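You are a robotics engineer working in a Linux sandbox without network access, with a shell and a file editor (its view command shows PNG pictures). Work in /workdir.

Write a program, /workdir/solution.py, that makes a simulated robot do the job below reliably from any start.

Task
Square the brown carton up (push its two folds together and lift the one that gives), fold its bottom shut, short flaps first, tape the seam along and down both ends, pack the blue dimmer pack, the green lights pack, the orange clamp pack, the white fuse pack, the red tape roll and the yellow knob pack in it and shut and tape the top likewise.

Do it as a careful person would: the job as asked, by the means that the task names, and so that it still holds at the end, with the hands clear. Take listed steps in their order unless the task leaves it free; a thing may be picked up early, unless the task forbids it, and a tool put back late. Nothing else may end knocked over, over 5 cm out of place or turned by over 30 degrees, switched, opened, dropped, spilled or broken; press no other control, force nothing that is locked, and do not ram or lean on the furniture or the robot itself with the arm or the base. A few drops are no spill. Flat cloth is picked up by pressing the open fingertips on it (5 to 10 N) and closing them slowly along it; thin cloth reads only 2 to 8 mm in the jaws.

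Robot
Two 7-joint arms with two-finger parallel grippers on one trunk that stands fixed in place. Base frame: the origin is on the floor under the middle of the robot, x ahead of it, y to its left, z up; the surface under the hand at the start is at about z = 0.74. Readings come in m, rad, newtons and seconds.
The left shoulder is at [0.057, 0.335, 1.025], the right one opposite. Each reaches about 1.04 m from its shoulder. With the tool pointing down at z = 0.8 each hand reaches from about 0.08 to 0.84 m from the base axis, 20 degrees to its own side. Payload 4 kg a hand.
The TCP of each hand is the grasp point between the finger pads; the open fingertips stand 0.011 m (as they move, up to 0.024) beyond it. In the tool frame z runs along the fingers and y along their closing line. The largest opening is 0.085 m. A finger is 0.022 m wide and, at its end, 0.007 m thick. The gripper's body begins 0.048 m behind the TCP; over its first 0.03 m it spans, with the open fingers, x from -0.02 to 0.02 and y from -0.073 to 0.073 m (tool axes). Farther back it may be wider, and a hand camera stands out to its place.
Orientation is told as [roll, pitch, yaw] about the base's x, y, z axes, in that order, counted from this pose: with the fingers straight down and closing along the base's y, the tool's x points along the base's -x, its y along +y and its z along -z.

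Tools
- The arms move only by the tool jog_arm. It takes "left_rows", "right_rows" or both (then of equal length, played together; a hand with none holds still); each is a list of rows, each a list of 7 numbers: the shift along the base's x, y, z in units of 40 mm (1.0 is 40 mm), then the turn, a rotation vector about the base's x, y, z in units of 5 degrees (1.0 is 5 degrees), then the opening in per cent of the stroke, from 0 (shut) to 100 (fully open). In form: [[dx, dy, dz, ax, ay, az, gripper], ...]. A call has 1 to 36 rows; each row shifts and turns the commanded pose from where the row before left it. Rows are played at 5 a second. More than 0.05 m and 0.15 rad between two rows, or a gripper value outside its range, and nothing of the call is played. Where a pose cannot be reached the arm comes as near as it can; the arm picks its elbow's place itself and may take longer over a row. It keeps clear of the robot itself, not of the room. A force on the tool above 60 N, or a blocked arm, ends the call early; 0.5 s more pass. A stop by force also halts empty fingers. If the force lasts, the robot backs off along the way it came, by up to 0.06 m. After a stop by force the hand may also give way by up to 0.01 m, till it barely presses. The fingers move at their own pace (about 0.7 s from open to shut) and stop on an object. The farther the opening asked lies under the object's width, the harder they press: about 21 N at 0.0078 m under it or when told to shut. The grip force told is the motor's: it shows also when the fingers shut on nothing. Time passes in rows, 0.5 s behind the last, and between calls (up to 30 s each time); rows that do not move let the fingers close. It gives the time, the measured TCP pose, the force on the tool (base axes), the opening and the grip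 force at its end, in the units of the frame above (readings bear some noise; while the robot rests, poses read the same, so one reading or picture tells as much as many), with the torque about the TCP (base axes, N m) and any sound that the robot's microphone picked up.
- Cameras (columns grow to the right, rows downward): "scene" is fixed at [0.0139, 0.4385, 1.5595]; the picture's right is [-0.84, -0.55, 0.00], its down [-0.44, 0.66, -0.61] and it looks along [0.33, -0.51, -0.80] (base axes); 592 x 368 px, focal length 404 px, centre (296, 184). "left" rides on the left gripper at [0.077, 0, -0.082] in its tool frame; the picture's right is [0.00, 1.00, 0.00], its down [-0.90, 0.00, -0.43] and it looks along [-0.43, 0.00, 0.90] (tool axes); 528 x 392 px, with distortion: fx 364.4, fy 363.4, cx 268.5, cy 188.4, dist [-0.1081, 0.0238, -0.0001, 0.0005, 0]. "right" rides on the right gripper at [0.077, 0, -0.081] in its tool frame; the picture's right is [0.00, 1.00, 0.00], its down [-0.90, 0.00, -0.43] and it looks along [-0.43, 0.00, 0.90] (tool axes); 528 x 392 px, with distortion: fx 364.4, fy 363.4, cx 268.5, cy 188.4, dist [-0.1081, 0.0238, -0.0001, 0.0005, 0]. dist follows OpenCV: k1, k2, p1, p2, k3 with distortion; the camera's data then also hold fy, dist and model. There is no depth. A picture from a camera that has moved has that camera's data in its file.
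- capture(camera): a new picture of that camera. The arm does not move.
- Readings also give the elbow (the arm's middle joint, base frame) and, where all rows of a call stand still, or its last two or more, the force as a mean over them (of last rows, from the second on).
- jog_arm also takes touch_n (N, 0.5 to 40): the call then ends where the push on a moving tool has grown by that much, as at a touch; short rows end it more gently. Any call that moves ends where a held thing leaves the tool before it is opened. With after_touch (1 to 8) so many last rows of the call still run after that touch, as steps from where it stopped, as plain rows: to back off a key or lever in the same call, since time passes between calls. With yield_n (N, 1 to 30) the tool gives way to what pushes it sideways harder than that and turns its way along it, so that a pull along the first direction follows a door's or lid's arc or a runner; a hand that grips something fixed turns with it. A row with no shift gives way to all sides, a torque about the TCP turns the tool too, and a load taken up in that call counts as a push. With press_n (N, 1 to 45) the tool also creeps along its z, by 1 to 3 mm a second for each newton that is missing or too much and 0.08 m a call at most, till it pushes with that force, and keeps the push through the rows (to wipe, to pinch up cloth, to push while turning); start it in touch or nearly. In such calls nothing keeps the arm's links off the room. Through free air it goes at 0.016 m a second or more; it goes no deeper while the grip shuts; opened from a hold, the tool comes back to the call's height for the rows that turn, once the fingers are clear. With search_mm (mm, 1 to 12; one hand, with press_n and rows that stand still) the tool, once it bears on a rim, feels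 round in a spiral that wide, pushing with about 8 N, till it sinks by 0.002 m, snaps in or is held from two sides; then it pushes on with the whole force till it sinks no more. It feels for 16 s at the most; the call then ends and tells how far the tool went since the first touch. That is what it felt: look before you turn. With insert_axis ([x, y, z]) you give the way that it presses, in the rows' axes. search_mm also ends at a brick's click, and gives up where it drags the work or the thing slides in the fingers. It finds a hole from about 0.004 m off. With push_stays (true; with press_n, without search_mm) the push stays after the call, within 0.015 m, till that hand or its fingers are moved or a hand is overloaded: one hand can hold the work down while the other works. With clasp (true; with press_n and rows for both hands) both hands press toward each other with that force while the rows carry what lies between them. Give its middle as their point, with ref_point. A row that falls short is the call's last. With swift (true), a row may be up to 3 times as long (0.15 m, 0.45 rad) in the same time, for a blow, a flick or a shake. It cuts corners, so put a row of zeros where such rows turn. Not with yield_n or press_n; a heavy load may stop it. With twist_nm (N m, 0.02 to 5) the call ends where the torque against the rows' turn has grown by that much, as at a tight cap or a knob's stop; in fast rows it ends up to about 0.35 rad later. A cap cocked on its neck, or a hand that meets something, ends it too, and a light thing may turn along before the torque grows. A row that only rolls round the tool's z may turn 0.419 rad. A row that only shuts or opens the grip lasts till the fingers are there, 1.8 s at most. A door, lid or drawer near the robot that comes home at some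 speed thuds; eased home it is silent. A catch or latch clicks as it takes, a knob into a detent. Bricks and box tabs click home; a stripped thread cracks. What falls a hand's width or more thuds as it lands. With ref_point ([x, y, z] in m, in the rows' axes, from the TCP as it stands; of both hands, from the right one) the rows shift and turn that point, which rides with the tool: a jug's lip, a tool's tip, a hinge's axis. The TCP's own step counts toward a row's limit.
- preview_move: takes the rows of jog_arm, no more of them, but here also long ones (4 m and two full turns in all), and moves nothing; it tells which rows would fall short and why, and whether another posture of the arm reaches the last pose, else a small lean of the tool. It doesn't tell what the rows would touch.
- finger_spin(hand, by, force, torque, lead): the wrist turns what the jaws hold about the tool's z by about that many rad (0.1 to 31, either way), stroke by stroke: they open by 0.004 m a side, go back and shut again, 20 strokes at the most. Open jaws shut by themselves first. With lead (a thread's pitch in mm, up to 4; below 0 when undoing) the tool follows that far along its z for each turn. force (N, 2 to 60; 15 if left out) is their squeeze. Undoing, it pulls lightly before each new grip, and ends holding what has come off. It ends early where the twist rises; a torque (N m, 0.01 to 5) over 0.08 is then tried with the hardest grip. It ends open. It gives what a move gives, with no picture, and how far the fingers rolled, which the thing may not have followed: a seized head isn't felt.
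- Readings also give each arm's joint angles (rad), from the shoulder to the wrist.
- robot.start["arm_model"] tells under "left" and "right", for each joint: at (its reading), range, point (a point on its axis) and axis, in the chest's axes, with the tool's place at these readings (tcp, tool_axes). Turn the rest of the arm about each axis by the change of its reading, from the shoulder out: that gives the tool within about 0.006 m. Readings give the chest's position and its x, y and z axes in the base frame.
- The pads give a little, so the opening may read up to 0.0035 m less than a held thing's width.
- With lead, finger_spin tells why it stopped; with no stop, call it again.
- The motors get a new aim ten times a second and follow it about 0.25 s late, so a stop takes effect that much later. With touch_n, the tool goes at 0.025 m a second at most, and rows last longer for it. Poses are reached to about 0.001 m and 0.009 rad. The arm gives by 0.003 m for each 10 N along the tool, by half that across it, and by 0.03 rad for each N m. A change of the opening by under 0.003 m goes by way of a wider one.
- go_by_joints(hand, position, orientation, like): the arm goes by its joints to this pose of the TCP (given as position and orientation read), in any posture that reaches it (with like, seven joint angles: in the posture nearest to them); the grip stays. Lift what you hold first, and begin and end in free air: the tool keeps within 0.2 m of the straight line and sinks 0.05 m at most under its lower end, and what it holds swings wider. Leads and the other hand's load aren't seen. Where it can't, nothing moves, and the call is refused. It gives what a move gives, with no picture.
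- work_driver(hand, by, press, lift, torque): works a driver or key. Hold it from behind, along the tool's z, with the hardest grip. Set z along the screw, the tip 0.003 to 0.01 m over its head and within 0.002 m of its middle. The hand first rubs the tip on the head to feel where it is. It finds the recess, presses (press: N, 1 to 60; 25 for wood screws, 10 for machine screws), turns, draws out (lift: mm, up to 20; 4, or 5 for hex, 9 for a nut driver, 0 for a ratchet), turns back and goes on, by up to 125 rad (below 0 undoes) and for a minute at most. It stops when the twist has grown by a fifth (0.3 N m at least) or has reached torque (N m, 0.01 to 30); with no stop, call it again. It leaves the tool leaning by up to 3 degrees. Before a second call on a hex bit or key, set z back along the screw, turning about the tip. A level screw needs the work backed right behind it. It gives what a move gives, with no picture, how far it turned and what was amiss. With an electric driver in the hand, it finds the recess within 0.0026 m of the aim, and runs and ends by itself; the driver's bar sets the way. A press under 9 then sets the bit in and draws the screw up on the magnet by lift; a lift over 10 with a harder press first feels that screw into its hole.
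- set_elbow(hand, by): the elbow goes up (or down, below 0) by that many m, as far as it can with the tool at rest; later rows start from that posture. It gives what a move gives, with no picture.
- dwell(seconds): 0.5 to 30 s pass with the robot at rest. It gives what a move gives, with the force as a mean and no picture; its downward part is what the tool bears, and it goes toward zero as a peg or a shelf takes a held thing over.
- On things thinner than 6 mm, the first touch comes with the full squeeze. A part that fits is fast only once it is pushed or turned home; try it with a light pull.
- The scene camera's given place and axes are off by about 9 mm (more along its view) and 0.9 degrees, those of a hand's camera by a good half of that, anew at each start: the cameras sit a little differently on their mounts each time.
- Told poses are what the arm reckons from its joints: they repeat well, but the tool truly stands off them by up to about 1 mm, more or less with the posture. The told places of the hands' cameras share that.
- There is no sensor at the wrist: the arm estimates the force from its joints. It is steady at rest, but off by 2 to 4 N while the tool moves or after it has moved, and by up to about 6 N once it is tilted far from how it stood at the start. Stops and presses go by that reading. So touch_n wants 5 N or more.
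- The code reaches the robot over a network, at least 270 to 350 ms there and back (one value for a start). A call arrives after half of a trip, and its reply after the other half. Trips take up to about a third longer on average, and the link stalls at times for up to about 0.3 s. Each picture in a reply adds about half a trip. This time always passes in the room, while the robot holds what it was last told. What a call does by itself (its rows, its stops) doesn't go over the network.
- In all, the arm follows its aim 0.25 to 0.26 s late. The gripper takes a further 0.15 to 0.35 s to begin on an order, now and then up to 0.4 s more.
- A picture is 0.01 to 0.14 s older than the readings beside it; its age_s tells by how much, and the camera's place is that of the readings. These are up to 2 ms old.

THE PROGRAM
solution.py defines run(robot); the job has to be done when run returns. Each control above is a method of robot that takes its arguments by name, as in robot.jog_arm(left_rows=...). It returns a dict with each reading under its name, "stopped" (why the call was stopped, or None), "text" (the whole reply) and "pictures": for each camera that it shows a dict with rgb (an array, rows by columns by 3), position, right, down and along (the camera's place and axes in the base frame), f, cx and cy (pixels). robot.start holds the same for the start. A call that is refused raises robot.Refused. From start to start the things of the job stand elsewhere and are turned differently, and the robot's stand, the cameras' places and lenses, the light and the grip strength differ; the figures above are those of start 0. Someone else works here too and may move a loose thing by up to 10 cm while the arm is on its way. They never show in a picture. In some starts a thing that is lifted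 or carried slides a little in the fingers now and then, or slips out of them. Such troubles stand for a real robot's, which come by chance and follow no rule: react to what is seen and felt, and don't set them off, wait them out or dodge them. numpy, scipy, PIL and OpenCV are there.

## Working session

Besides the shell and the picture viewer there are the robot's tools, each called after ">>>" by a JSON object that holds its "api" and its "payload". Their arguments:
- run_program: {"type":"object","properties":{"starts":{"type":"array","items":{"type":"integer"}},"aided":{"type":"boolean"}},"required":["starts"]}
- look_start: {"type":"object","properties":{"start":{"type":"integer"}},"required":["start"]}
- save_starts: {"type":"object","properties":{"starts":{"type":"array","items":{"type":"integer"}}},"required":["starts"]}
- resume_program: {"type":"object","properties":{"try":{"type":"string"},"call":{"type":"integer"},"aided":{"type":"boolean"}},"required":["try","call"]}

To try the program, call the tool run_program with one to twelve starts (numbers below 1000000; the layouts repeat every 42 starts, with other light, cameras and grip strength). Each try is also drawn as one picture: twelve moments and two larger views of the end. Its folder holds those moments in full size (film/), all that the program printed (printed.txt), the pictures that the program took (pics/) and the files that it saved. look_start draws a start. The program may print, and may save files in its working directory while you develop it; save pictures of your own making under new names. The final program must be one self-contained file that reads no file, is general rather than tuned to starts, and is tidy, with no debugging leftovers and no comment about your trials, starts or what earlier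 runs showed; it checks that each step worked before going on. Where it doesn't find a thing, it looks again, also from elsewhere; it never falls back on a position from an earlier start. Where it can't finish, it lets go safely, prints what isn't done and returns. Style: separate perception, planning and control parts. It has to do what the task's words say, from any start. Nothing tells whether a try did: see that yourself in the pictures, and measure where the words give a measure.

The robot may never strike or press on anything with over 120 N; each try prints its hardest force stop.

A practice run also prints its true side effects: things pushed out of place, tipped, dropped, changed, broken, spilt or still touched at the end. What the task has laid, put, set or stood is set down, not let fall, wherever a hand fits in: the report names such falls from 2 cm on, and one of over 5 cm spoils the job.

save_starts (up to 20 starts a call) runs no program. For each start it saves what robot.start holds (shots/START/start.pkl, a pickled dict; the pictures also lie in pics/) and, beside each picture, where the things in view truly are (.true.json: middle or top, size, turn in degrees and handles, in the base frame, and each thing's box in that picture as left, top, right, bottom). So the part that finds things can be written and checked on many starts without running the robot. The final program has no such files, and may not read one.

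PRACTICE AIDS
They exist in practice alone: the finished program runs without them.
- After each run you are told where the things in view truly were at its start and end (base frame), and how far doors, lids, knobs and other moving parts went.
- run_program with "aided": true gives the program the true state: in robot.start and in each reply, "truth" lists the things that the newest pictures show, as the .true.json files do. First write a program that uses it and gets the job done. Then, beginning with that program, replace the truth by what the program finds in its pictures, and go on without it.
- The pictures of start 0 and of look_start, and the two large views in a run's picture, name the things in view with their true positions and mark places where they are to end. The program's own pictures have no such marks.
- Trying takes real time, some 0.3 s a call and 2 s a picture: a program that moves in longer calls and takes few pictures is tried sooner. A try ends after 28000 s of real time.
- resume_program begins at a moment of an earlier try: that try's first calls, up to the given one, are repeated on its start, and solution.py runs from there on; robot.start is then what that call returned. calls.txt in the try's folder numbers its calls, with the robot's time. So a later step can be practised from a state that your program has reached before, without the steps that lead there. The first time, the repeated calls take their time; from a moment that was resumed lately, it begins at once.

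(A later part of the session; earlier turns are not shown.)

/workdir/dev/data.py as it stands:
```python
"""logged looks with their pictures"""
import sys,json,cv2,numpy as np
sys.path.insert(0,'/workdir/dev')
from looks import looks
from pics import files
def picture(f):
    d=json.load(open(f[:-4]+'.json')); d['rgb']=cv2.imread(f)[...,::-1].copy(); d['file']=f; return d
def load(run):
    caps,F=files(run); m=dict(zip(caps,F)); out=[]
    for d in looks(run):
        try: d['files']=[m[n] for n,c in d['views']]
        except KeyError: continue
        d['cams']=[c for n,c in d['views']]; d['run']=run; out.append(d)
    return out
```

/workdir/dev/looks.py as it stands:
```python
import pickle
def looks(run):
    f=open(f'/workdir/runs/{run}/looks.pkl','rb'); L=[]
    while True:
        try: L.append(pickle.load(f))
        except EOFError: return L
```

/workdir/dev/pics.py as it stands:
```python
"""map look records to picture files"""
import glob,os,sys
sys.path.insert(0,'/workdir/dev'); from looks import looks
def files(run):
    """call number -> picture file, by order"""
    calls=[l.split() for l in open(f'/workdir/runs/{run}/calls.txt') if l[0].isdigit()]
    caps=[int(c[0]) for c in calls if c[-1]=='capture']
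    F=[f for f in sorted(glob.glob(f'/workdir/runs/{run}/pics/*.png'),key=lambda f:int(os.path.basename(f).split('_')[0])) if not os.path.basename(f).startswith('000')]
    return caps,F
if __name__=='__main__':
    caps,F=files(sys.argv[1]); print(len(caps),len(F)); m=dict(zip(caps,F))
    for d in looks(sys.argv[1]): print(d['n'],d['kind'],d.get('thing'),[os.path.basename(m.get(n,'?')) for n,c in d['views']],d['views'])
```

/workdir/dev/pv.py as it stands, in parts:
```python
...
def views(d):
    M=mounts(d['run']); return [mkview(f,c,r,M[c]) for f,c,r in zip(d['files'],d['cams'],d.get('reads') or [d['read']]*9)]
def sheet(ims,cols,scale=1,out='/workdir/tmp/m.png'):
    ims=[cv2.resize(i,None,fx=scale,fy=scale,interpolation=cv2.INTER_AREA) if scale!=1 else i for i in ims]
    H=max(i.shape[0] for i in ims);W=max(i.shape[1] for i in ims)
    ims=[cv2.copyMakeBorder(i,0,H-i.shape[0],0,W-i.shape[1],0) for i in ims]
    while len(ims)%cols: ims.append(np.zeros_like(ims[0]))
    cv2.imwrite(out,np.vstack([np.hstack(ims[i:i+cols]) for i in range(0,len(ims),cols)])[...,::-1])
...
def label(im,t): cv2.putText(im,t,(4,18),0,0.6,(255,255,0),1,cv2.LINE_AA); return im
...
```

```bash
cd /workdir; cat src/b_planning.py; cat dev/mock.py dev/ck.py tmp/sub.py
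```

```text
# ---------------------------------------------------------------- planning

# Balls that cover the hand (x, y, z in the tool frame, radius): wrist, cameras, links, fingertips.
HAND_BALLS = np.array([
    (0, 0, -0.25, 0.046), (0, 0, -0.18, 0.046), (0, 0, -0.11, 0.046), (-0.035, 0, -0.09, 0.025),
    (0.05, 0.02, -0.17, 0.03), (0.05, -0.02, -0.17, 0.03), (0.075, 0, -0.09, 0.027),
    (0, 0.042, -0.055, 0.026), (0, -0.042, -0.055, 0.026), (0, 0.03, 0, 0.016), (0, -0.03, 0, 0.016)])
UPPER_ARM = ((0.1, 0.06), (0.25, 0.06), (0.42, 0.056), (0.6, 0.052), (0.8, 0.056), (1.0, 0.062))   # share, radius
FOREARM = ((0.25, 0.052), (0.5, 0.048), (0.75, 0.048), (1.0, 0.052))
ARM = slice(0, len(UPPER_ARM) + len(FOREARM) + 1)       # links and wrist among an arm's balls
HAND = slice(ARM.stop, None)
TIPS = slice(ARM.stop + len(HAND_BALLS) - 3, ARM.stop + len(HAND_BALLS) - 1)
NO_LOAD = np.zeros((0, 4))
BARRED = 100.0                                          # cost of a plan that can't be carried out

GOOD = 1.0                                              # cost below which no better plan is sought
DETOUR = vec(1, 1, 0.5, 1, 0.5, 1, 0.5)                 # how far each joint may stray on a detour
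SWINGS = ((0, 0, 0), (0.1, 0, 0), (0.1, 0.1, 0), (0.05, 0.04, 8), (0.16, 0, 30), (0.16, 0.04, 30))    # lift, sink, detours tried
LOST = 0.04                                             # miss (m, rad) at which an arm has lost its path

# How a hand gets to a way's start: through the poses `lead`, then by its joints through `postures`.
Plan = namedtuple('Plan', 'cost way lead postures lead_balls work_balls')


class Way:
    """One way to do a move with one hand: named stages of poses, from free air on.

    `then` holds the ways that follow it, each after the elbow has been set anew; `goal` is where it leaves its thing.
    """

    def __init__(self, cost=0.0, then=(), goal=None, **stages):
        self.cost, self.then, self.goal = cost, then, goal
        self.stages = {name: np.reshape(poses, (-1, 4, 4)) for name, poses in stages.items()}
        self.path = np.concatenate(list(self.stages.values()))

    def __getitem__(self, stage):
        return self.stages[stage]

    def at(self, pose):
        """This way, laid out in a thing's own frame, for that thing at `pose`."""
        return Way(self.cost, [way.at(pose) for way in self.then], **{n: pose @ s for n, s in self.stages.items()})


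def placed(ways, pose):
    return {hand: [way.at(pose) for way in ways[hand]] for hand in ways}


def shortfall(value, wanted, least, scale):
    """Cost of a margin that is smaller than wanted."""
    return np.maximum(0, wanted - value) / scale + BARRED * (value < least)


def awkward(q):
    """Cost of ending in a posture from which other moves are hard to reach: shoulder wound up, wrist bent backward."""
    return 2 * np.maximum(0, np.abs(q[:, 0]) - 1.5) + 2.5 * (q[:, 5] < 0)


def wrists(path):
    return path[:, :3, 3] - 0.3095 * path[:, :3, 2]


def arm_balls(shoulder, elbow, wrist, p, R, load):
    """Balls (x, y, z, radius) that cover an arm, its hand at the places p with the axes R, and its load."""
    links = [a + (b - a) * share for a, b, link in ((shoulder, elbow, UPPER_ARM), (elbow, wrist, FOREARM))
             for share, _ in link]
    hand = np.vstack([HAND_BALLS, load])
    centres = np.concatenate([np.stack(links, 1), p[:, None] + hand[:, :3] @ R.transpose(0, 2, 1)], 1)
    radii = np.concatenate([[r for _, r in UPPER_ARM + FOREARM], hand[:, 3]])
    return np.concatenate([centres, np.broadcast_to(radii[:, None], (len(p), len(radii), 1))], 2)


class Chain:
    """Kinematics of one arm, for many joint vectors at once."""

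    def __init__(self, model, chest):
        self.home = np.array(model['at'])
        self.limits = np.array(model['range'])
        self.points = np.array(model['point']) + chest
        self.axes = np.array([unit(np.array(a)) for a in model['axis']])
        u, _, vt = np.linalg.svd(np.array(model['tool_axes']).T)
        self.tool = frame(np.array(model['tcp']) + chest, u @ vt)
        self.skew = np.array([np.cross(np.eye(3), a) for a in self.axes])
        self.shoulder = self.points[1]
        self.upper, self.fore = norm(self.points[3] - self.points[1]), norm(self.points[5] - self.points[3])

    def forward(self, q):
        """Tool places, tool axes, joint places and joint axes."""
        d = (q - self.home)[..., None, None]
        turns = np.eye(3) + np.sin(d) * self.skew + (1 - np.cos(d)) * (self.skew @ self.skew)
        R, t = np.broadcast_to(np.eye(3), (len(q), 3, 3)), np.zeros((len(q), 3))
        joints, axes = np.empty((2, len(q), 7, 3))
        for i in range(7):
            joints[:, i], axes[:, i] = R @ self.points[i] + t, R @ self.axes[i]
            R = R @ turns[:, i]
            t = joints[:, i] - R @ self.points[i]
        return R @ place(self.tool) + t, R @ self.tool[:3, :3], joints, axes

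    def step(self, q, goal, damping=1e-5):
        """One least-squares step toward the goal, and the miss before it."""
        p, R, joints, axes = self.forward(q)
        J = np.concatenate([np.cross(axes, p[:, None] - joints), axes], 2)
        miss = np.hstack([place(goal) - p, Rotation.from_matrix(goal[:3, :3] @ R.transpose(0, 2, 1)).as_rotvec()])
        dq = (J @ np.linalg.solve(J.transpose(0, 2, 1) @ J + damping * np.eye(6), miss[..., None]))[..., 0]
        return q + dq / np.maximum(1, 2 * np.abs(dq).max(1, keepdims=True)), np.abs(miss).max(1)

    def margin(self, q):
        return np.minimum(q - self.limits[:, 0], self.limits[:, 1] - q).min(-1)

    def reaches(self, path):
        """A quick test: does the wrist stay within the arm's span?"""
        span = norm(wrists(np.asarray(path)) - self.shoulder, axis=1)
        return span.min() > 0.252 and span.max() < 0.728

    def elbows(self, path, swivels):
        """Where the elbow is along the path, turned from its highest place by each of the swivels."""
        line = wrists(path) - self.shoulder
        span = norm(line, axis=1, keepdims=True)
        line = line / span
        up = EZ - line * line[:, 2:]
        up /= norm(up, axis=1, keepdims=True)
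        foot = (self.upper ** 2 - self.fore ** 2 + span ** 2) / (2 * span)
        out = cos(swivels)[:, None, None] * up + sin(swivels)[:, None, None] * np.cross(line, up)
        return self.shoulder + line * foot + out * np.sqrt(self.upper ** 2 - foot ** 2)

    def elbow_choices(self, q, pose):
        """For each posture, those that come of raising or lowering the elbow with the tool at rest; and by how much."""
        way = np.repeat((1, -1), len(q))[:, None]
        postures = [np.vstack([q, q])]
        for _ in range(12):
            p, _, joints, axes = self.forward(postures[-1])
            free = np.linalg.svd(np.concatenate([np.cross(axes, p[:, None] - joints), axes], 2))[0][:, :, -1]
            rise = (np.cross(axes[:, :3], joints[:, 3:4] - joints[:, :3])[..., 2] * free[:, :3]).sum(1, keepdims=True)
            moved = self.step(postures[-1] + 0.16 * way * np.sign(rise) * free, pose)[0]
            postures.append(np.where((self.margin(moved)[:, None] > 0.08) & (np.abs(rise) > 0.012), moved, postures[-1]))
        postures = np.concatenate(np.split(np.stack(postures, 1)[:, ::2], 2), 1)
        heights = self.forward(postures.reshape(-1, 7))[2][:, 3, 2].reshape(len(q), -1)
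        return postures, heights - heights[:, :1]

    def postures(self, goal, tries=120):
        q = np.random.default_rng(0).uniform(*self.limits.T, (tries, 7))
        for i in range(20):
            q, miss = self.step(q, goal, 1e-3 if i < 15 else 1e-5)
        q = wrap(q, 2 * np.pi)
        return q[(miss < 1e-3) & (self.margin(q) > 0.06)]

    def track(self, q, path):
        """Joint angles along the path from each start q, as the arm's own control finds them."""
        course, worst = [], np.zeros(len(q))
        for goal in path:
            q, _ = self.step(q, goal)
            q, miss = self.step(q, goal)
            course.append(q)
            worst = np.maximum(worst, miss)
        return np.stack(course, 1), worst

    def balls(self, q, load=NO_LOAD):
        """Balls (x, y, z, radius) that cover the arm and its load; q may have any leading shape."""
        p, R, joints, _ = self.forward(q.reshape(-1, 7))
        balls = arm_balls(joints[:, 1], joints[:, 3], joints[:, 5], p, R, load)
        return balls.reshape(*q.shape[:-1], -1, 4)


def ball_gap(a, b):
    """Smallest gap between two sets of balls (last but one axis)."""
    d = norm(a[..., :, None, :3] - b[..., None, :, :3], axis=-1) - a[..., :, None, 3] - b[..., None, :, 3]
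    return d.min((-1, -2))


def apart(a, b):
    """Cost of two arms coming so near to each other."""
    return shortfall(np.min(ball_gap(a, b)), 0.045, 0.008, 0.025)


class Room:
    """What the arms must keep clear of: the robot's stand, the table, the wall, the unseen air above, named blocks."""

    def __init__(self):
        self.front_x, self.wall_y = 0.2, -0.68
        self.blocks = {}

    def put(self, name, pose, size):
        self.blocks[name] = inverse(pose), np.asarray(size) / 2

    def drop(self, name):
        self.blocks.pop(name, None)

    def gap(self, balls, but=()):
        p = balls[..., :3]
        x, y, z = np.moveaxis(p, -1, 0)
        gaps = [y - self.wall_y, np.hypot(x + 0.05, y) - 0.04, np.maximum(0.6 - x, 1.45 - z),
                np.hypot(np.hypot(x - 0.06, np.abs(y) - 0.33), np.maximum(z - 0.96, 0)) - 0.05]
        if 'table' not in but:
            gaps.append(z - TABLE_Z)
        for name, (into, half) in self.blocks.items():
            if name not in but:
                out = np.abs(apply(into, p)) - half
                gaps.append(norm(np.maximum(out, 0), axis=-1) + np.minimum(out.max(-1), 0))
        return np.minimum.reduce(gaps) - balls[..., 3]


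class Planner:
    """Chooses among ways to do a move, and finds the postures and approaches for it."""

    def __init__(self, start, room):
        self.room = room
        self.chains = {h: Chain(start['arm_model'][h], np.array(start['chest position'])) for h in HANDS}

    def margins(self, balls, joint_margin, touches):
        """What has to stay large along a course: (margin, wanted, least, scale of its cost)."""
        hand = (0.035, 0.008, 0.02) if touches is None else (0.015, -0.004, 0.015)
        return [(self.room.gap(balls[:, :, 2:ARM.stop]).min(2), 0.06, 0.015, 0.03),
                (self.room.gap(balls[:, :, HAND], touches or ()).min(2), *hand),
                (ball_gap(balls[:, :, :len(UPPER_ARM)], balls[:, :, HAND]), 0.05, 0.015, 0.02),
                (joint_margin, 0.25, 0.05, 0.12)]

    def rate(self, hand, course, load, touches=None):
        """Cost of each joint course, and its balls.

        `touches` names what the hand works on. Without it the course leads through the air,
        and it is enough that no margin gets smaller than it is at the course's ends.
        """
        chain = self.chains[hand]
        balls = chain.balls(course, load)
        margins = self.margins(balls, chain.margin(course), touches)
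        if touches is None:
            ends = [np.minimum(m[:, 0], np.maximum(m[:, -1], 0)) for m, *_ in margins]
            margins = [(m, np.minimum(wanted, end), np.minimum(least, end - 0.15 * scale), scale)
                       for end, (m, wanted, least, scale) in zip(ends, margins)]
        cost = sum(shortfall(m.min(1), *limits) for m, *limits in margins)
        if course.shape[1] > 1:
            cost += shortfall(-np.abs(np.diff(course, axis=1)).max((1, 2)), -0.3, -0.9, 0.15)
        return cost, balls

    def rate_work(self, hand, q, way, path, load, touches):
        """Cost of doing a way, whose fine path is given, from each posture q; and the balls along that path."""
        chain = self.chains[hand]
        course, miss = chain.track(q, path)
        cost, balls = self.rate(hand, course, load, touches)
        cost += way.cost + BARRED * (miss > LOST) + awkward(course[:, -1])
        if way.then:
            cost[np.argsort(cost)[10:]] = BARRED
            hopeful = cost < BARRED
            q = course[hopeful, -1]
            for sequel in way.then if hopeful.any() else ():
                more, _, q = self.rate_sequel(hand, q, sequel, load, touches)
                cost[hopeful] += more
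        return cost, balls

    def rate_sequel(self, hand, q, way, load, touches):
        """For each posture: the cost of a way after the best change of the elbow's height, that change, the last posture."""
        chain = self.chains[hand]
        postures, rises = chain.elbow_choices(q, way.path[0])
        course, miss = chain.track(postures.reshape(-1, 7), refine(way.path)[0])
        cost = (self.rate(hand, course, load, touches)[0] + BARRED * (miss > LOST)).reshape(rises.shape) + np.abs(rises)
        best = np.arange(len(q)), cost.argmin(1)
        return cost[best], rises[best], course[:, -1].reshape(postures.shape)[best]

    def ease(self, hand, way, load, touches):
        """A quick guess at a way's cost, for an arm that has the best of a few elbow places at each pose."""
        chain, path = self.chains[hand], np.concatenate([part.path for part in (way, *way.then)])
        if not chain.reaches(path):
            return BARRED
        swivels = np.arange(-40, 61, 20) * -SIDE[hand]
        elbow, poses = chain.elbows(path, swivels).reshape(-1, 3), np.tile(path, (len(swivels), 1, 1))
        wrist = wrists(poses)
        balls = arm_balls(chain.shoulder, elbow, wrist, poses[:, :3, 3], poses[:, :3, :3], load)
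        bend = np.arccos(np.clip(((wrist - elbow) * poses[:, :3, 2]).sum(1) / chain.fore, -1, 1))
        spare = np.minimum(chain.limits[5, 1] - bend, 8 * (0.735 - norm(wrist - chain.shoulder, axis=1)))
        cost = sum(shortfall(m, *limits) for m, *limits in self.margins(balls[:, None], spare[:, None], touches))
        return way.cost + (cost.reshape(len(swivels), -1) + np.abs(swivels)[:, None] / 400).min(0).max()

    def ease_of(self, ways, touches, load=NO_LOAD):
        """The same for a move: each hand takes its easiest way."""
        return sum(min(self.ease(hand, way, load, touches) for way in ways[hand]) for hand in ways)

    def rate_pair(self, ways, touches, loads):
        """Cost of a two-handed move from the best postures, however these are reached."""
        fine, options = iter(refine(*(way.path for h in HANDS for way in ways[h]))), []
        for h in HANDS:
            starts = [(self.chains[h].postures(path[0]), way, path) for way, path in zip(ways[h], fine) if self.chains[h].reaches(path)]
            rated = [self.rate_work(h, *start, loads[h], touches) for start in starts if len(start[0])]
            if not rated:
                return BARRED
            options.append([np.concatenate([part[i][np.argsort(part[0])[:4]] for part in rated]) for i in (0, 1)])
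        (left, left_balls), (right, right_balls) = options
        return min(a + b + apart(A, B) for a, A in zip(left, left_balls) for b, B in zip(right, right_balls))

    def squeeze(self, poses, touches):
        """Cost of how near a hand comes to things at these poses."""
        balls = np.concatenate([np.column_stack([apply(pose, HAND_BALLS[:, :3]), HAND_BALLS[:, 3]]) for pose in poses])
        return shortfall(self.room.gap(balls, touches).min(), 0.02, -0.006, 0.012)

    def leads(self, hand, start, goal):
        """Ways through the air from one pose to another: straight, over, or back toward the arm's own side."""
        twist = np.degrees(turn_between(start, goal)[2])
        home = vec(0.36, 0.22 * SIDE[hand], 1.12)
        for extra in (0, -360 * np.sign(twist)) if abs(twist) > 80 else (0,):
            for lift, pull in ((0, 0), (0.09, 0), (0.05, 0.45), (0.1, 0.8)):
                vias = [blend(start, goal, share) for share in (0.25, 0.5, 0.75)]
                yield [frame(place(M) + EZ * lift + (home - place(M)) * pull, rz(extra * (i + 1) / 4) @ M[:3, :3])
                       for i, M in enumerate(vias)] + [goal] if extra or lift else [goal]

    def direct_plans(self, hand, q0, start, way, path, load, touches):
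        """Plans that go through the air to the start of a fine path in the posture the arm has."""
        chain, found = self.chains[hand], []
        for lead in self.leads(hand, start, path[0]):
            fine, = refine([start] + lead)
            if chain.reaches(fine[1:]):
                course, miss = chain.track(q0[None], fine)
                lead_cost, lead_balls = self.rate(hand, course, load)
                if miss[0] > LOST or lead_cost[0] > BARRED:
                    continue
                work_cost, work_balls = self.rate_work(hand, course[:, -1], way, path, load, touches)
                cost = lead_cost[0] + work_cost[0] + 0.012 * len(fine)
                found.append(Plan(cost, way, lead, [], lead_balls[0], work_balls[0]))
                if cost < GOOD:
                    break
        return found

    def swung_plans(self, hand, q0, start, way, path, load, touches, other=None):
        """Plans that swing the arm by its joints into another posture for the path, if need be round the `other` arm."""
        chain, found = self.chains[hand], []
        postures = chain.postures(path[0])
        if not len(postures):
            return found
        work_cost, work_balls = self.rate_work(hand, postures, way, path, load, touches)
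        work_cost += 0.3 + 0.25 * np.abs(postures - q0).max(1)
        keep = np.array([i for i in np.argsort(work_cost)[:12] if work_cost[i] < BARRED], int)
        for lift, sink, detours in SWINGS if len(keep) else ():
            up, down = refine([start, raised(start, lift)])[0], refine([path[0], raised(path[0], sink)])[0]
            (before, miss_up), (after, miss_down) = chain.track(q0[None], up), chain.track(postures[keep], down)
            i, after, miss_down = (np.repeat(a, max(detours, 1), 0) for a in (keep, after, miss_down))
            first, last = np.repeat(before[:, -1:], len(i), 0), after[:, -1:]
            via = (first + last) / 2 + np.random.default_rng(0).normal(0, 0.45 * bool(detours), first.shape) * DETOUR
            if detours:     # some come in from their own side
                via[::2] = last[::2] + 0.3 * (via - (first + last) / 2)[::2] - 0.7 * np.eye(7)[0]
            swings = [a + (b - a) * np.linspace(0, 1, 12)[:, None] for a, b in ((first, via), (via, last))]
            course = np.concatenate([np.repeat(before, len(i), 0), *swings, after[:, ::-1]], 1)
            cost, balls = self.rate(hand, course, load)
            cost += work_cost[i] + BARRED * (np.maximum(miss_up, miss_down) > LOST) + lift + sink + 0.5 * bool(detours)
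            for j in np.flatnonzero(cost < BARRED) if other is not None else ():
                cost[j] += apart(balls[j], other)
            found += [Plan(cost[j], way, up[-1:] if lift else [], [via[j, 0], last[j, 0]] if detours else [last[j, 0]],
                           balls[j], work_balls[i[j]]) for j in np.argsort(cost)[:6]]
            if cost.min() < (BARRED if detours else work_cost.min() + 0.4):
                break
        return found

    def choose(self, arms, ways, touches):
        """The best of the ways for one hand or both: (cost, [(hand, plan), ...] in the order to approach)."""
        ways = {h: [way for way in ways[h] if self.chains[h].reaches(way.path)] for h in ways}
        if not all(ways.values()):
            return BARRED, None
        fine = iter(refine(*(way.path for h in ways for way in ways[h])))
        ways = {h: [(way, next(fine)) for way in ways[h]] for h in ways}
        now = {h: self.chains[h].balls(arms.joints(h), arms.load[h]) for h in HANDS}
        plans, best = {h: [] for h in ways}, (BARRED, None)

        for effort in ('direct', 'swung', 'swung round'):
            others = {h: plans[h][0].work_balls[0] if plans.get(h) else now[h] for h in HANDS}
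            for h in ways:
                search = {'direct': self.direct_plans, 'swung': self.swung_plans,
                          'swung round': functools.partial(self.swung_plans, other=others[OTHER[h]])}[effort]
                found = [plan for way, path in ways[h]
                         for plan in cheapest(search(h, arms.joints(h), arms.aim[h], way, path, arms.load[h], touches), 6)]
                plans[h] = cheapest(plans[h], 14) + cheapest(found, 14)
            best = best_order(plans, now, best)
            if best[0] < (GOOD * len(ways) if effort == 'direct' else BARRED):
                break
        return best


def cheapest(plans, count):
    return sorted((plan for plan in plans if plan.cost < BARRED), key=lambda plan: plan.cost)[:count]


def best_order(plans, now, best):
    """The plans, one for each hand, and their order, that keep the arms apart and cost least, if less than `best`."""
    for chosen in itertools.product(*plans.values()):
        cost = sum(plan.cost for plan in chosen)
        for order in itertools.permutations(zip(plans, chosen)) if cost < best[0] else ():
            (first, a), (_, b) = order[0], order[-1]
            clash = apart(a.lead_balls, now[OTHER[first]])
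            if len(order) == 2:
                clash += apart(b.lead_balls, a.work_balls[0]) + apart(a.work_balls, b.work_balls)
            else:
                clash += apart(a.work_balls, now[OTHER[first]])
            if cost + clash < best[0]:
                best = (cost + clash, order)
    return best
"""Kinematics-only stand-in for the robot: checks that plans exist and rows are legal."""
import os,sys,pickle,json,numpy as np
from scipy.spatial.transform import Rotation as Rot
sys.path.insert(0,'/workdir/dev'); from layouts import things
class Refused(Exception): pass
class Mock:
    offline=True; Refused=Refused
    def __init__(s,S,n):
        s.S=S; s.start=pickle.load(open(f'/workdir/shots/{n%42}/start.pkl','rb'))
        s.start['truth']=things(n)
        s.k={h:S['Chain'](s.start['arm_model'][h],np.array(s.start['chest position'])) for h in S['HANDS']}
        s.q={h:np.array(s.start[h+'_joint angles']) for h in s.k}; s.t=0; s.w={h:0.085 for h in s.k}
        s.cmd={h:s.pose(h) for h in s.k}
    def pose(s,h):
        p,R,_,_=s.k[h].forward(s.q[h][None]); return s.S['frame'](p[0],R[0])
    def reply(s):
        r=dict(stopped=None,text='t:',t=s.t,pictures={c:None for c in ('left','right','scene')})
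        for h in s.k:
            M=s.pose(h); r[h+'_position']=M[:3,3].tolist(); r[h+'_orientation']=Rot.from_matrix(M[:3,:3]@s.S['DOWN']).as_euler('xyz').tolist()
            r[h+'_joint angles']=s.q[h].tolist(); r[h+'_ft_force']=[0,0,0]; r[h+'_wrist_torque']=[0,0,0]; r[h+'_width']=s.w[h]; r[h+'_grasp_force']=0
        return r
    def jog_arm(s,left_rows=None,right_rows=None,**k):
        n=0
        for h,rows in (('left',left_rows),('right',right_rows)):
            worst=0;mg=9
            for r in rows or ():
                d=np.array(r[:3])*0.04; a=np.radians(r[3:6])*5
                assert np.linalg.norm(d)<=0.0501 and np.linalg.norm(a)<=0.1501,r
                s.cmd[h]=s.S['frame'](s.cmd[h][:3,3]+d,Rot.from_rotvec(a).as_matrix()@s.cmd[h][:3,:3])
                c,m=s.k[h].track(s.q[h][None],[s.cmd[h]]); s.q[h]=c[0,0]; worst=max(worst,m[0]); mg=min(mg,s.k[h].margin(s.q[h])); s.w[h]=r[6]*0.00085
            if worst>0.02 or mg<0.03: print('  MOCK',h,'miss %.3f margin %.2f'%(worst,mg))
            n=max(n,len(rows or ()))
        s.t+=n*0.2+0.9; return s.reply()
    def go_by_joints(s,hand,position,orientation,like):
        s.q[hand]=np.array(like); s.cmd[hand]=s.S['frame'](position,Rot.from_euler('xyz',orientation).as_matrix()@s.S['DOWN']); s.t+=3.2; return s.reply()
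    def capture(s,camera): s.t+=0.5; return s.reply()
    def dwell(s,seconds): s.t+=seconds; return s.reply()
    def set_elbow(s,hand,by):
        c,r=s.k[hand].elbow_choices(s.q[hand][None],s.cmd[hand]); s.q[hand]=c[0,np.abs(r[0]-by).argmin()]; s.t+=3; return s.reply()
if __name__=='__main__':
    for n in sys.argv[1:]:
        S={}; exec(compile(open(os.environ.get('SOL','/workdir/solution.py')).read(),'solution.py','exec'),S); print('=====',n); S['run'](Mock(S,int(n)))
"""job as it stood at a checkpoint, on the mock"""
import sys,pickle,os,numpy as np
sys.path.insert(0,'/workdir/dev'); from mock import Mock
exec(compile(open('/workdir/solution.py').read(),'solution.py','exec'))
def job_at(run,i):
    global SPY
    n=int(run.split('start')[1]); m=Mock(globals(),n); d=pickle.load(open(f'/workdir/runs/{run}/ck_{i}.pkl','rb'))
    for l in open(f'/workdir/runs/{run}/log.txt'):
        k,_,_,r=eval(l,dict(array=np.array,np=np))
        if k<=d['n']: last=r
    for h in HANDS: m.q[h]=np.array(last[h+'_joint angles']); m.cmd[h]=m.pose(h)
    m.start.update({k:v for k,v in m.reply().items() if k!='pictures'}); SPY=Spy(m); job=Job(SPY)
    job.room.__dict__.update(d['room']); job.poses=d['poses']; job.carton=globals()[d['carton']]; job.shape=d['shape']; SPY.known=set(job.poses); return job
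def sub(f,a,b,n=1):
    f={'A':'src/a_geometry.py','P':'src/b_planning.py','M':'src/c_moves.py','C':'src/d_control.py','E':'src/e_perception.py','S':'src/f_steps.py','Z':'src/z_debug.py','T':'dev/stub.py'}.get(f,f); f='/workdir/'+f
    s=open(f).read(); assert a in s,(f,a); open(f,'w').write(s.replace(a,b) if n==0 else s.replace(a,b,n))
```

```bash
cd /workdir; cat dev/pv.py; cat tmp/p17.py; ls runs | tail -12; ls runs/052_start53 | head -40; grep -h "pinched\|left the tool" runs/052_start5[3567]/out.txt | cut -c1-220 | head -30; df -h . | tail -1
```

```text
"""offline perception bench"""
import sys,time,glob,os,pickle
sys.path.insert(0,'/workdir/dev')
from data import *
for _f in sorted(glob.glob('/workdir/src/[a-c]_*.py'))+sorted(glob.glob('/workdir/src/e[0-9]_*.py')): exec(compile(open(_f).read(),_f,'exec'))
np.set_printoptions(precision=3,suppress=True,linewidth=170)
_s=open('/workdir/dev/stub.py').read(); exec(_s[_s.index('def shear_of'):_s.index('class Eyes')])
_st=pickle.load(open('/workdir/shots/19/start.pkl','rb')); PL=Planner(_st,Room())
def tool(read,h): return frame(read[h+'_position'],Rotation.from_euler('xyz',read[h+'_orientation']).as_matrix()@DOWN)
def mkview(f,cam,read,mount=None):
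    v=View(picture(f),np.eye(4)); v.file=f; v.cam=cam
    if mount is not None: v.pose=v.told@mount
    if cam!='scene':
        for c in finger_hulls(read[cam+'_width']): v.hide_hull(apply(tool(read,cam),c))
    for h in HANDS:
        if h!=cam: v.hide_balls(PL.chains[h].balls(np.array(read[h+'_joint angles'])))
    return v
def mounts(run):
    f=f'/workdir/runs/{run}/mounts.pkl'
    if not os.path.exists(f):
        L=load(run); M={d['cams'][0]:mount_error([mkview(*a) for a in zip(d['files'],d['cams'],d['reads'])]) for d in L if d['kind']=='calibrate'} or {h:mount_error([mkview(x,c,d['read']) for d in L for x,c in zip(d['files'],d['cams']) if c==h and d['kind'] in('bench','find','tape','calibrate')][:22]) for h in HANDS}
        M['scene']=np.eye(4); pickle.dump(M,open(f,'wb'))
    return pickle.load(open(f,'rb'))
def views(d):
    M=mounts(d['run']); return [mkview(f,c,r,M[c]) for f,c,r in zip(d['files'],d['cams'],d.get('reads') or [d['read']]*9)]
def sheet(ims,cols,scale=1,out='/workdir/tmp/m.png'):
    ims=[cv2.resize(i,None,fx=scale,fy=scale,interpolation=cv2.INTER_AREA) if scale!=1 else i for i in ims]
    H=max(i.shape[0] for i in ims);W=max(i.shape[1] for i in ims)
    ims=[cv2.copyMakeBorder(i,0,H-i.shape[0],0,W-i.shape[1],0) for i in ims]
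    while len(ims)%cols: ims.append(np.zeros_like(ims[0]))
    cv2.imwrite(out,np.vstack([np.hstack(ims[i:i+cols]) for i in range(0,len(ims),cols)])[...,::-1])
def draw(v,thing,pose,shape,colour=(0,255,0),im=None):
    im=v.rgb.copy() if im is None else im; m=marks_of(model_of(thing,shape),pose,v,0.004); u,w,_=v.pixels(apply(pose,m.points))
    for a,b in zip(u,w):
        if abs(a)<2000 and abs(b)<2000: cv2.circle(im,(int(a*16),int(b*16)),8,colour,-1,cv2.LINE_AA,4)
    return im
def label(im,t): cv2.putText(im,t,(4,18),0,0.6,(255,255,0),1,cv2.LINE_AA); return im
def thing_of(d):
    t=globals().get(d['thing']) or [g for g in GOODS if g.name==d['thing']][0]
    if t in (TUBE,OPEN):
        a=[x['now'] for n,x in d['truth'].items() if n.startswith(('brown carton left','brown carton right')) and n.endswith(('bottom' if t is TUBE else 'top')+' flap') and x['at']>=d['n']-12]
        if a and max(a)>45: t=BOTTOM_BEGUN if t is TUBE else TOP_BEGUN
    return t
def error(thing,pose,T):
    per=90 if thing.name.startswith('yellow') else 360 if thing in (FLAT,GUN) else 180
    R=pose[:3,:3]@T[:3,:3].T
    return np.r_[(place(pose)-place(T))[:2]*1000, 0 if 'red' in thing.name else wrap(atan2(R[1,0],R[0,0]),per)]
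exec(open('/workdir/dev/pv.py').read())
ims=[]
for a in sys.argv[1:]:
  run,ns=a.split(':'); L=load(run)
  for n in ns.split(','):
    d=[d for d in L if d['n']==int(n)][0]
    for v in views(d)[-1:]: ims.append(label(v.rgb.copy(),run+' %d'%d['n']))
sheet(ims,3,float(os.environ.get('S',0.8)))
051_start47
051_start48
051_start49
051_start50
051_start51
052_start52
052_start53
052_start54
052_start55
052_start56
052_start57
053_start52
calls.txt
ck_0.pkl
ck_1.pkl
ck_10.pkl
ck_11.pkl
ck_12.pkl
ck_13.pkl
ck_14.pkl
ck_2.pkl
ck_3.pkl
ck_4.pkl
ck_5.pkl
ck_6.pkl
ck_7.pkl
ck_8.pkl
ck_9.pkl
film
film.png
log.txt
looks.pkl
mounts.pkl
out.txt
pics
printed.txt
solution.py
  [47] TEXT ['stopped in row 3 (right hand): the held thing left the tool; the commanded pose is now the measured one']
[57 177s] pinched L F[-1.  0.  0.] e[-0.  0. -0.] w3.6 R F[ 3.  0. -1.] e[-0.  0.  0.] w60.3
  [116] TEXT ['stopped in row 3 (left hand): the held thing left the tool; the commanded pose is now the measured one']
  [153] TEXT ['stopped in row 3 (left hand): the held thing left the tool; the commanded pose is now the measured one']
[161 488s] pinched L F[-1. -1. -1.] e[-1.  0.  1.] w60.0 R F[-1.  1. -0.] e[0. 0. 0.] w3.6
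  [296] TEXT ['stopped in row 3 (left hand): the held thing left the tool; the commanded pose is now the measured one']
  [307] TEXT ['stopped in row 11 (left hand): the held thing left the tool; the commanded pose is now the measured one']
  [41] TEXT ['stopped in row 10 (left hand): the held thing left the tool; the commanded pose is now the measured one']
  [54] TEXT ['stopped in row 3 (left hand): the held thing left the tool; the commanded pose is now the measured one']
[63 194s] pinched L F[-0. -2.  5.] e[-0. -0.  0.] w60.0 R F[1. 0. 1.] e[0. 0. 0.] w3.6
  [121] TEXT ['stopped in row 3 (left hand): the held thing left the tool; the commanded pose is now the measured one']
  [133] TEXT ['stopped in row 11 (left hand): the held thing left the tool; the commanded pose is now the measured one']
  [160] TEXT ['stopped in row 3 (left hand): the held thing left the tool; the commanded pose is now the measured one']
[167 513s] pinched L F[-1. -0.  3.] e[-0.  1. -0.] w3.6 R F[-1.  1. -0.] e[-1. -1. -1.] w60.4
  [286] TEXT ['stopped in row 3 (left hand): the held thing left the tool; the commanded pose is now the measured one']
  [298] TEXT ['stopped in row 11 (left hand): the held thing left the tool; the commanded pose is now the measured one']
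  [36] TEXT ['stopped in row 5 (left hand): the held thing left the tool; the commanded pose is now the measured one']
  [38] TEXT ['stopped in row 10 (right hand): the held thing left the tool; the commanded pose is now the measured one']
  [57] TEXT ['stopped in row 3 (left hand): the held thing left the tool; the commanded pose is now the measured one']
[67 206s] pinched L F[ 1. -0. -0.] e[ 0. -1.  0.] w3.5 R F[3. 2. 0.] e[0. 0. 0.] w60.5
  [131] TEXT ['stopped in row 3 (left hand): the held thing left the tool; the commanded pose is now the measured one']
  [143] TEXT ['stopped in row 11 (left hand): the held thing left the tool; the commanded pose is now the measured one']
  [170] TEXT ['stopped in row 3 (right hand): the held thing left the tool; the commanded pose is now the measured one']
[177 526s] pinched L F[ 0.  0. -0.] e[-0. -0.  0.] w3.5 R F[4. 2. 2.] e[-0. -0.  1.] w60.5
[187 554s] pinched L F[ 0.  0. -1.] e[ 0. -0. -1.] w85.3 R F[0. 0. 1.] e[-0. -1. -1.] w3.5
  [238] TEXT ['stopped in row 8 (left hand): the held thing left the tool; the commanded pose is now the measured one']
  [326] TEXT ['stopped in row 3 (left hand): the held thing left the tool; the commanded pose is now the measured one']
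  [338] TEXT ['stopped in row 11 (left hand): the held thing left the tool; the commanded pose is now the measured one']
  [36] TEXT ['stopped in row 5 (left hand): the held thing left the tool; the commanded pose is now the measured one']
  [38] TEXT ['stopped in row 10 (right hand): the held thing left the tool; the commanded pose is now the measured one']
/dev/vda        252G  2.5G   79G   4% /
```

```bash
cd /workdir; cat runs/052_start53/out.txt | grep -v "left the tool" | cut -c1-170 | head -150
```

```text
[0 0s] STEP 0 find the things call 0 cpu 0 real 0
[8 15s] table 0.202 -0.844
[20 37s] mount 6 [-2.4 -1.5 -4.2] [-0.09  0.51 -0.  ]
[20 37s] mount 7 [ 2.1 -0.2  1. ] [0.14 0.17 0.54]
[20 37s] table 0.202 -0.844
[20 37s] find LEAFLET r [ 0.557 -0.296] 3 off 18 e0.38 c0.62 s0.50 err [ 3.3  1.7  0.  -0.6] 
[20 37s] find FLAT r [ 0.366 -0.229] 4 off 43 e0.43 c1.04 s1.00 err [ 1.6  1.5  0.  -0.2] 
[20 37s] find GUN r [ 0.544 -0.709] -7 off 105 e0.44 c0.52 s1.00 err [ 0.7 -2.4  0.  -0.4] 
[20 37s] find GOODS_BOARD l [0.391 0.041] 0 off 124 e0.54 c0.72 s1.00 err [0.9 1.  0.  0.1] 
[20 37s] find blue dimmer p l [0.49  0.092] -88 off 167 e0.42 c0.98 s1.00 err [ 0.5 -0.   0.  -0.2] 
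[20 37s] find green lights  l [ 0.49  -0.014] -93 off 175 e0.43 c0.80 s1.00 err [ 0.2  0.3  0.  -0.5] 
[20 37s] find orange clamp  l [0.391 0.092] -93 off 100 e0.53 c0.57 s1.00 err [0.9 0.4 0.  0. ] 
[20 37s] find white fuse pa l [ 0.39  -0.014] -87 off 96 e0.55 c0.87 s1.00 err [ 0.3  0.4  0.  -1.2] 
[20 37s] find red tape roll l [0.294 0.092] 59 off 110 e0.49 c0.91 s1.00 err [1.7 0.4 0.5 0. ] 
[20 37s] find yellow knob p l [ 0.293 -0.013] 86 off 146 e0.51 c0.84 s1.00 err [1.  1.1 0.  0.1] 
[20 37s] STEP 1 square the carton up call 20 cpu 23 real 80
[22 62s] find FLAT l [ 0.363 -0.231] 5 off 4 e0.44 c0.86 s1.00 err [-0.9 -0.3  0.  -0. ] 
[22 62s]   spot lay_ready 0.1s [ 0.363 -0.231] 5 0.0 [0.4 0. ]
[26 75s] down L F[-1. -1.  5.] e[-0. -0.  1.] w60.3 R F[ 2. -0.  0.] e[-0.  0.  0.] w85.2
[27 78s] push L F[-2. 28. 12.] e[ 2. 18.  0.] w60.0 R F[  2. -25.   2.] e[  7. -27.  -2.] w85.5
[28 80s] open L F[ 0. 13.  7.] e[1. 8. 0.] w60.0 R F[ 3. -9. -1.] e[ 2. -6.  2.] w85.5
[28 80s] push 11.050984609702963
[32 97s] find LYING l [ 0.375 -0.358] 95 off 18 e0.34 c0.98 s0.89 [0 1 0 1 6] err [-0.5 -2.8  0.  -0. ] 
[32 97s] STEP 2 stand it bottom up call 32 cpu 27 real 135
[32 97s]   spot station 5.9s [ 0.382 -0.219] 50 0.2 [1.2 0.  0.3 0.  0.  0. ]
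[32 97s]   spot stand_up 3.7s [ 0.362 -0.219] 85 0.0 [0.6 0.1]
[39 132s] moved LYING 9 e0.34 c1.19 s0.63 true [-0.3 -2.8  0.  -0. ]
[41 138s] find LYING l [ 0.375 -0.359] 94 off 1 e0.39 c0.88 s0.93 [2 0 0 1 8] err [-0.4 -3.7  0.  -0.3] 
[44 144s] moved LYING 7 e0.38 c1.22 s0.62 true [-0.3 -3.6  0.  -0.3]
[45 148s] clasped L F[-0. 14.  2.] e[-1.  5. -1.] w60.9 R F[  3. -12.   2.] e[ 1. -8.  0.] w60.9
[46 153s] landed L F[ 1. 15.  4.] e[ 4.  5. -0.] w60.9 R F[ -0. -13.   6.] e[-0. -6.  2.] w61.2
[53 165s] find TUBE l [ 0.364 -0.219] 84 off 4 e0.32 c0.98 s1.00 [0 0 0 0 1] err [1.5 0.  0.  0.3] 
[57 177s] pinched L F[-1.  0.  0.] e[-0.  0. -0.] w3.6 R F[ 3.  0. -1.] e[-0.  0.  0.] w60.3
[61 187s] find TUBE l [ 0.399 -0.198] 45 off 6 e0.32 c0.91 s1.00 [5 1 0 0 0] err [ 2.1  0.8  0.  -0.4] 
[61 187s] STEP 3 fold its bottom shut call 61 cpu 56 real 248
[68 207s] spread L F[ 5. -5.  2.] e[ 1. -1.  0.] w0.0 R F[-3.  4.  2.] e[-1.  1.  2.] w0.0
[72 219s] find TUBE l [ 0.401 -0.2  ] 43 off 7 e0.25 c0.81 s1.00 [  2   2 -11  -1  -1] err [ 4.9 -1.4  0.  -2.1] 
[75 225s] moved TUBE 10 e0.39 c0.90 s0.49 true [ 4.9 -1.4  0.  -2.1]
[77 230s] find TUBE l [ 0.4 -0.2] 45 off 5 e0.32 c0.89 s1.00 [  4   1 -10  -1  -4] err [ 3.7 -1.4  0.  -0.4] 
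[82 242s] start L F[ 4.  4. -1.] e[ 3.  2. -1.] w0.0 R F[-4. -4. -1.] e[-1. -1.  0.] w0.0
[87 258s] find BOTTOM_BEGUN l [ 0.402 -0.197] 43 off 7 e0.50 c0.83 s1.00 [  2  83 -10  84  -4] err [ 3.4 -1.7  0.  -0.3] 
[94 284s] find BOTTOM_FOLDED l [ 0.403 -0.199] 41 off 5 e0.55 c0.83 s1.00 [ 1 84 45 90 48] err [ 1.7  0.7  0.  -0.1] 
[94 284s] STEP 4 tape its bottom call 94 cpu 69 real 372
[96 289s] find GUN r [ 0.544 -0.707] -7 off 3 e0.55 c0.61 s1.00 err [ 0.5 -0.3  0.  -0. ] 
[100 298s] gripped L F[-0.  1. -1.] e[ 1. -0.  0.] w84.9 R F[ 0. -0. -1.] e[-1.  0. -1.] w21.9
[103 305s] lifted L F[ 0.  1. -1.] e[ 1. -0.  0.] w84.9 R F[ 1. -2. -6.] e[-1.  0.  1.] w21.9
[103 305s] 41.3
[104 305s]    hand 0.21 0.22 [-6. -2. 12.] 10.4
[104 305s] in hand [0. 0. 0.] 0.0 true [-1.  0.  0.] 0.3
[111 321s]    hand 0.19 0.19 [-1. -1.  2.] 0.6
[111 321s] in hand [0. 0. 0.] 0.0 true [-1.  0. -1.] 0.7
[112 325s] straddled L F[ 2.  1. 18.] e[-0. -1. 10.] w72.0 R F[ 3. -2. -6.] e[-0.  0.  0.] w21.9
[114 330s] lag 0.0102 0.0
[114 330s] far L F[ 1.  1. 17.] e[-1. -1. 10.] w72.0 R F[ 8.  4. -4.] e[1. 2. 2.] w21.9
[115 335s] half L F[ 1.  1. 16.] e[-0. -1. 10.] w71.7 R F[3. 3. 6.] e[-1.  1.  5.] w21.9
[117 339s] elbow [0.] [0.]
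[118 346s] along L F[1. 0. 2.] e[-0. -0. -0.] w69.9 R F[ 6. -2.  6.] e[ 2. -2.  3.] w21.9
[118 346s] elbow [0.6352] [0.]
[120 351s] steadied L F[ 1.  4. 24.] e[ 0. -2. 13.] w40.8 R F[4. 0. 5.] e[ 2. -2.  3.] w21.9
[121 351s]    hand 0.14 0.17 [ 2. -2. 33.] -11.2
[121 351s] in hand [0. 0. 0.] 0.0 true [ 0. -0. -0.] 0.5
[123 356s] lag 0.0083 0.0
[124 357s] lag 0.0056 -0.002287625033143923
[124 357s] near L F[ 1.  3. 23.] e[ 1. -2. 13.] w41.1 R F[-1. -5. -4.] e[-2. -2. -1.] w21.9
[125 359s] leg L F[ 1.  3. 23.] e[ 1. -2. 13.] w41.1 R F[-2. -4. -1.] e[-2. -3.  0.] w21.9
  [126] TEXT ['heard: snap']
[126 362s] cut L F[ 2.  2. 22.] e[ 1. -2. 13.] w41.1 R F[-4. -7. -5.] e[-2. -2.  0.] w21.9
[126 362s] ['rip', 'rip', 'rip', 'rip', 'rip', 'rip', 'rip', 'rip', 'rip', 'rip', 'snap']
[127 366s] ['rip', 'rip', 'rip', 'rip', 'rip', 'rip', 'rip', 'rip', 'rip', 'rip', 'snap']
[129 371s]    hand 0.21 0.21 [-5.  0. 10.] 9.4
[129 371s] in hand [0. 0. 0.] 0.0 true [-1.  0. -1.] 1.3
[135 386s] find BOTTOM_TAPED l [ 0.403 -0.199] 41 off 1 e0.53 c0.54 s1.00 [ 2 90 90 90 90] err [ 0.7  1.1  0.  -0.4] 
[135 386s] seam 1.0
[135 386s]   plan tape check_tape 0.1s cost 100.0 []
[137 391s] tape 1 1.0 0.06
[137 391s]   plan tape check_tape 0.0s cost 100.0 []
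[139 398s] tape -1 0.94 0.064
[139 398s] STEP 5 turn it over call 139 cpu 77 real 562
[139 398s]   spot turn_over 6.9s [ 0.382 -0.194] -5 0.0 [0.1 0.4]
[139 398s]   plan turn_over carry 3.1s cost 6.9 [('l', '1.7', 2, 1, 2), ('r', '5.2', 0, 0, 1)]
[139 398s]   plan turn_over carry 3.1s cost 6.9 [('l', '1.7', 2, 1, 2), ('r', '5.2', 0, 0, 1)]
[150 442s] clasped L F[-6.  8.  2.] e[-3.  3.  0.] w60.9 R F[ 8. -8. -2.] e[ 4. -6.  0.] w60.9
[152 455s] landed L F[ 0. 12.  1.] e[ 2.  6. -0.] w59.1 R F[  2. -14.   5.] e[ 1. -7.  0.] w60.3
[157 467s] find OPEN r [ 0.361 -0.193] -5 off 2 e0.29 c0.94 s1.00 [-1  0  1  1  0] err [-0.3  0.9  1.5  0.1] 
[157 467s]   spot station 5.9s [ 0.382 -0.244] 50 0.0 [0.2 0.2 0.  0.3 0.  0.  0. ]
[161 488s] pinched L F[-1. -1. -1.] e[-1.  0.  1.] w60.0 R F[-1.  1. -0.] e[0. 0. 0.] w3.6
[165 498s] find OPEN r [ 0.403 -0.242] 45 off 2 e0.35 c0.94 s1.00 [0 0 0 0 0] err [0.2 0.1 0.  0.4] 
[172 521s] spread L F[ 5. -4. -1.] e[ 2. -1.  1.] w0.0 R F[-5.  4.  4.] e[-2.  1.  0.] w0.0
[176 532s] find OPEN l [ 0.409 -0.247] 45 off 8 e0.29 c0.92 s1.00 [ -1   4 -12   1   0] err [ 6.3 -4.7  0.   0.2] 
[176 532s] STEP 6 pack the blue dimmer pack call 176 cpu 117 real 729
[182 550s] gripped blue dimmer pack L F[ 1. -1.  1.] e[-0. -0.  0.] w50.1 R F[ 1. -0. -1.] e[-0.  0.  0.] w85.2
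[184 555s]    hand 0.97 0.97 [3. 1. 2.] -0.6
[184 555s] in hand [0. 0. 0.] 0.0 true [ 1.  1. -1.] tilt 0
[185 558s] put L F[ 1. -0. -0.] e[-1.  1.  0.] w50.1 R F[-1. -0.  0.] e[-0.  0.  0.] w85.2
[188 562s] packed blue dimmer pack [-45.  -0. -25.] 0 0
[188 562s] STEP 7 pack the green lights pack call 188 cpu 118 real 761
[188 562s]   plan do pack 0.0s cost 100.0 []
[188 562s]   plan do pack 1.8s cost 100.0 []
[190 572s]   plan do pack 0.0s cost 100.0 []
[194 583s] gripped green lights pack L F[ 0. -0.  1.] e[ 0.  0. -0.] w85.2 R F[ 1. -1. -0.] e[0. 2. 0.] w51.3
[196 586s]    hand 0.69 0.69 [1. 0. 2.] -1.4
[196 586s] in hand [0. 0. 0.] 0.0 true [-1. -0.  1.] tilt 0
[197 590s] put L F[-0.  1.  1.] e[ 0.  0. -0.] w85.2 R F[-0.  1.  1.] e[ 0.  1. -0.] w51.3
[200 594s] packed green lights pack [ 46.   0. -25.] 0 0
[200 594s] STEP 8 pack the orange clamp pack call 200 cpu 122 real 800
[200 594s]   plan do pack 0.4s cost 100.0 []
[204 604s] gripped orange clamp pack L F[ 1. -0.  1.] e[ 0.  0. -0.] w85.2 R F[ 2. -1. -1.] e[-1. -0. -0.] w42.0
[206 609s]    hand 0.61 0.62 [ 4. -1.  0.] 0.3
[206 609s] in hand [0. 0. 0.] 0.0 true [ 1. -0. -0.] tilt 0
[207 612s] put L F[-0. -1.  1.] e[ 0.  0. -0.] w85.2 R F[-1. -2.  2.] e[-0. -0. -0.] w42.0
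[210 616s] packed orange clamp pack [-62.  -0.  10.] 0 0
[210 616s] STEP 9 pack the white fuse pack call 210 cpu 124 real 829
[210 616s]   plan do pack 0.4s cost 100.0 []
[214 625s] gripped white fuse pack L F[ 0. -0.  1.] e[ 0.  0. -0.] w85.2 R F[ 1.  1. -0.] e[-1. -0. -0.] w36.0
[216 628s]    hand 0.83 0.83 [ 0. -1.  0.] -1.2
[216 628s] in hand [0. 0. 0.] 0.0 true [-1. -1. -0.] tilt 0
[217 632s] put L F[-1. -0.  0.] e[ 0.  0. -0.] w85.2 R F[1. 0. 1.] e[-0. -0. -1.] w36.0
[220 635s] packed white fuse pack [2. 1. 6.] 0 0
[220 635s] STEP 10 pack the red tape roll call 220 cpu 125 real 854
[220 635s]   plan do pack 0.8s cost 100.0 []
[224 645s] gripped red tape roll L F[ 1. -0.  1.] e[ 0.  0. -0.] w85.2 R F[-1. -0.  2.] e[ 0. -1.  1.] w54.0
[226 649s]    hand 0.95 0.95 [ 1. -1.  0.] -1.1
[226 649s] in hand [0. 0. 0.] 0.0 true [ 0. -1.  0.] tilt 1
[227 652s] put L F[ 0. -0.  1.] e[ 0.  0. -0.] w85.2 R F[ 1. -2.  1.] e[ 1. -1. -1.] w54.0
[230 655s] packed red tape roll [ 2. -1. 26.] 30 0
[230 655s] STEP 11 pack the yellow knob pack call 230 cpu 127 real 881
[230 655s]   plan do pack 0.0s cost 100.0 []
[234 664s] gripped yellow knob pack L F[-1. -1.  0.] e[ 0.  0. -0.] w85.2 R F[-2. -1.  2.] e[-0. -0.  1.] w44.7
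[236 669s]    hand 0.86 0.86 [2. 1. 1.] -1.5
[236 669s] in hand [0. 0. 0.] 0.0 true [0. 1. 1.] tilt 0
[237 672s] put L F[ 0. -0.  2.] e[ 0.  0. -0.] w85.2 R F[-0.  0.  0.] e[0. 1. 0.] w44.7
[240 676s] packed yellow knob pack [62.  1.  9.] 0 0
[240 676s] STEP 12 fold its top shut call 240 cpu 129 real 910
[246 692s] moved OPEN 5 e0.24 c0.85 s0.78 true [ 4.3 -2.2  0.  -0.2]
[247 697s] spread L F[ 3. -5.  0.] e[ 2. -0.  2.] w0.0 R F[-4.  4.  2.] e[-2.  2. -0.] w0.0
[251 708s] find OPEN l [ 0.404 -0.244] 46 off 7 e0.29 c0.79 s1.00 [  0   0  -1   1 -10] err [-1.   1.5  0.   0.6] 
[256 719s] start L F[4. 4. 1.] e[4. 1. 1.] w0.0 R F[-3. -5. -1.] e[-1. -1. -0.] w0.0
[260 734s] find TOP_BEGUN l [ 0.408 -0.248] 45 off 7 e0.36 c0.72 s1.00 [ -1  56 -10  60  -4] err [ 2.9 -2.2  0.  -0.5] 
[266 752s] kept L F[ 1. -2.  6.] e[ 0. -1.  2.] w85.5 R F[ 0. -0. -1.] e[0. 1. 0.] w85.2
[270 768s] long L F[-1.  3.  9.] e[-1. -0.  4.] w0.0 R F[4. 1. 8.] e[1. 0. 4.] w0.0
[274 777s] find TOP_FOLDED l [ 0.408 -0.246] 45 off 2 e0.48 c0.84 s0.92 [-1 84 48 82 50] err [ 1.5  0.8  0.  -0.3] 
[274 777s] STEP 13 tape its top call 274 cpu 139 real 1045
[276 783s] find GUN r [ 0.54  -0.706] -7 off 4 e0.56 c0.61 s1.00 err [ 0.9  0.1  0.  -0. ] 
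[280 792s] gripped L F[ 1. -0. -1.] e[ 0. -0. -0.] w84.9 R F[ 0. -2. -0.] e[-0.  1.  0.] w21.9
[283 799s] lifted L F[ 1. -1. -1.] e[ 1. -1. -0.] w84.9 R F[ 0. -1. -8.] e[-1.  0.  1.] w21.9
[283 799s] 41.4
[284 799s]    hand 0.21 0.22 [-4. -2. 10.] 7.7
[284 799s] in hand [0. 0. 0.] 0.0 true [ 0.  0. -0.] -0.2
[290 810s]    hand 0.19 0.19 [-1. -1.  2.] 0.7
[290 810s] in hand [0. 0. 0.] 0.0 true [ 0.  0. -0.] -0.1
```

```bash
cd /workdir; cat > tmp/q1.py <<'E'
exec(open('/workdir/dev/pv.py').read())
ims=[]
for run in ['052_start53','052_start55']:
  for d in load(run):
    if d['kind']=='packed':
        v=views(d)[0]; ims.append(label(v.rgb.copy(),d['thing'][:8]))
sheet(ims,4,0.62)
E
python3 tmp/q1.py; cat dev/data.py
```

```text
"""logged looks with their pictures"""
import sys,json,cv2,numpy as np
sys.path.insert(0,'/workdir/dev')
from looks import looks
from pics import files
def picture(f):
    d=json.load(open(f[:-4]+'.json')); d['rgb']=cv2.imread(f)[...,::-1].copy(); d['file']=f; return d
def load(run):
    caps,F=files(run); m=dict(zip(caps,F)); out=[]
    for d in looks(run):
        try: d['files']=[m[n] for n,c in d['views']]
        except KeyError: continue
        d['cams']=[c for n,c in d['views']]; d['run']=run; out.append(d)
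    return out
```

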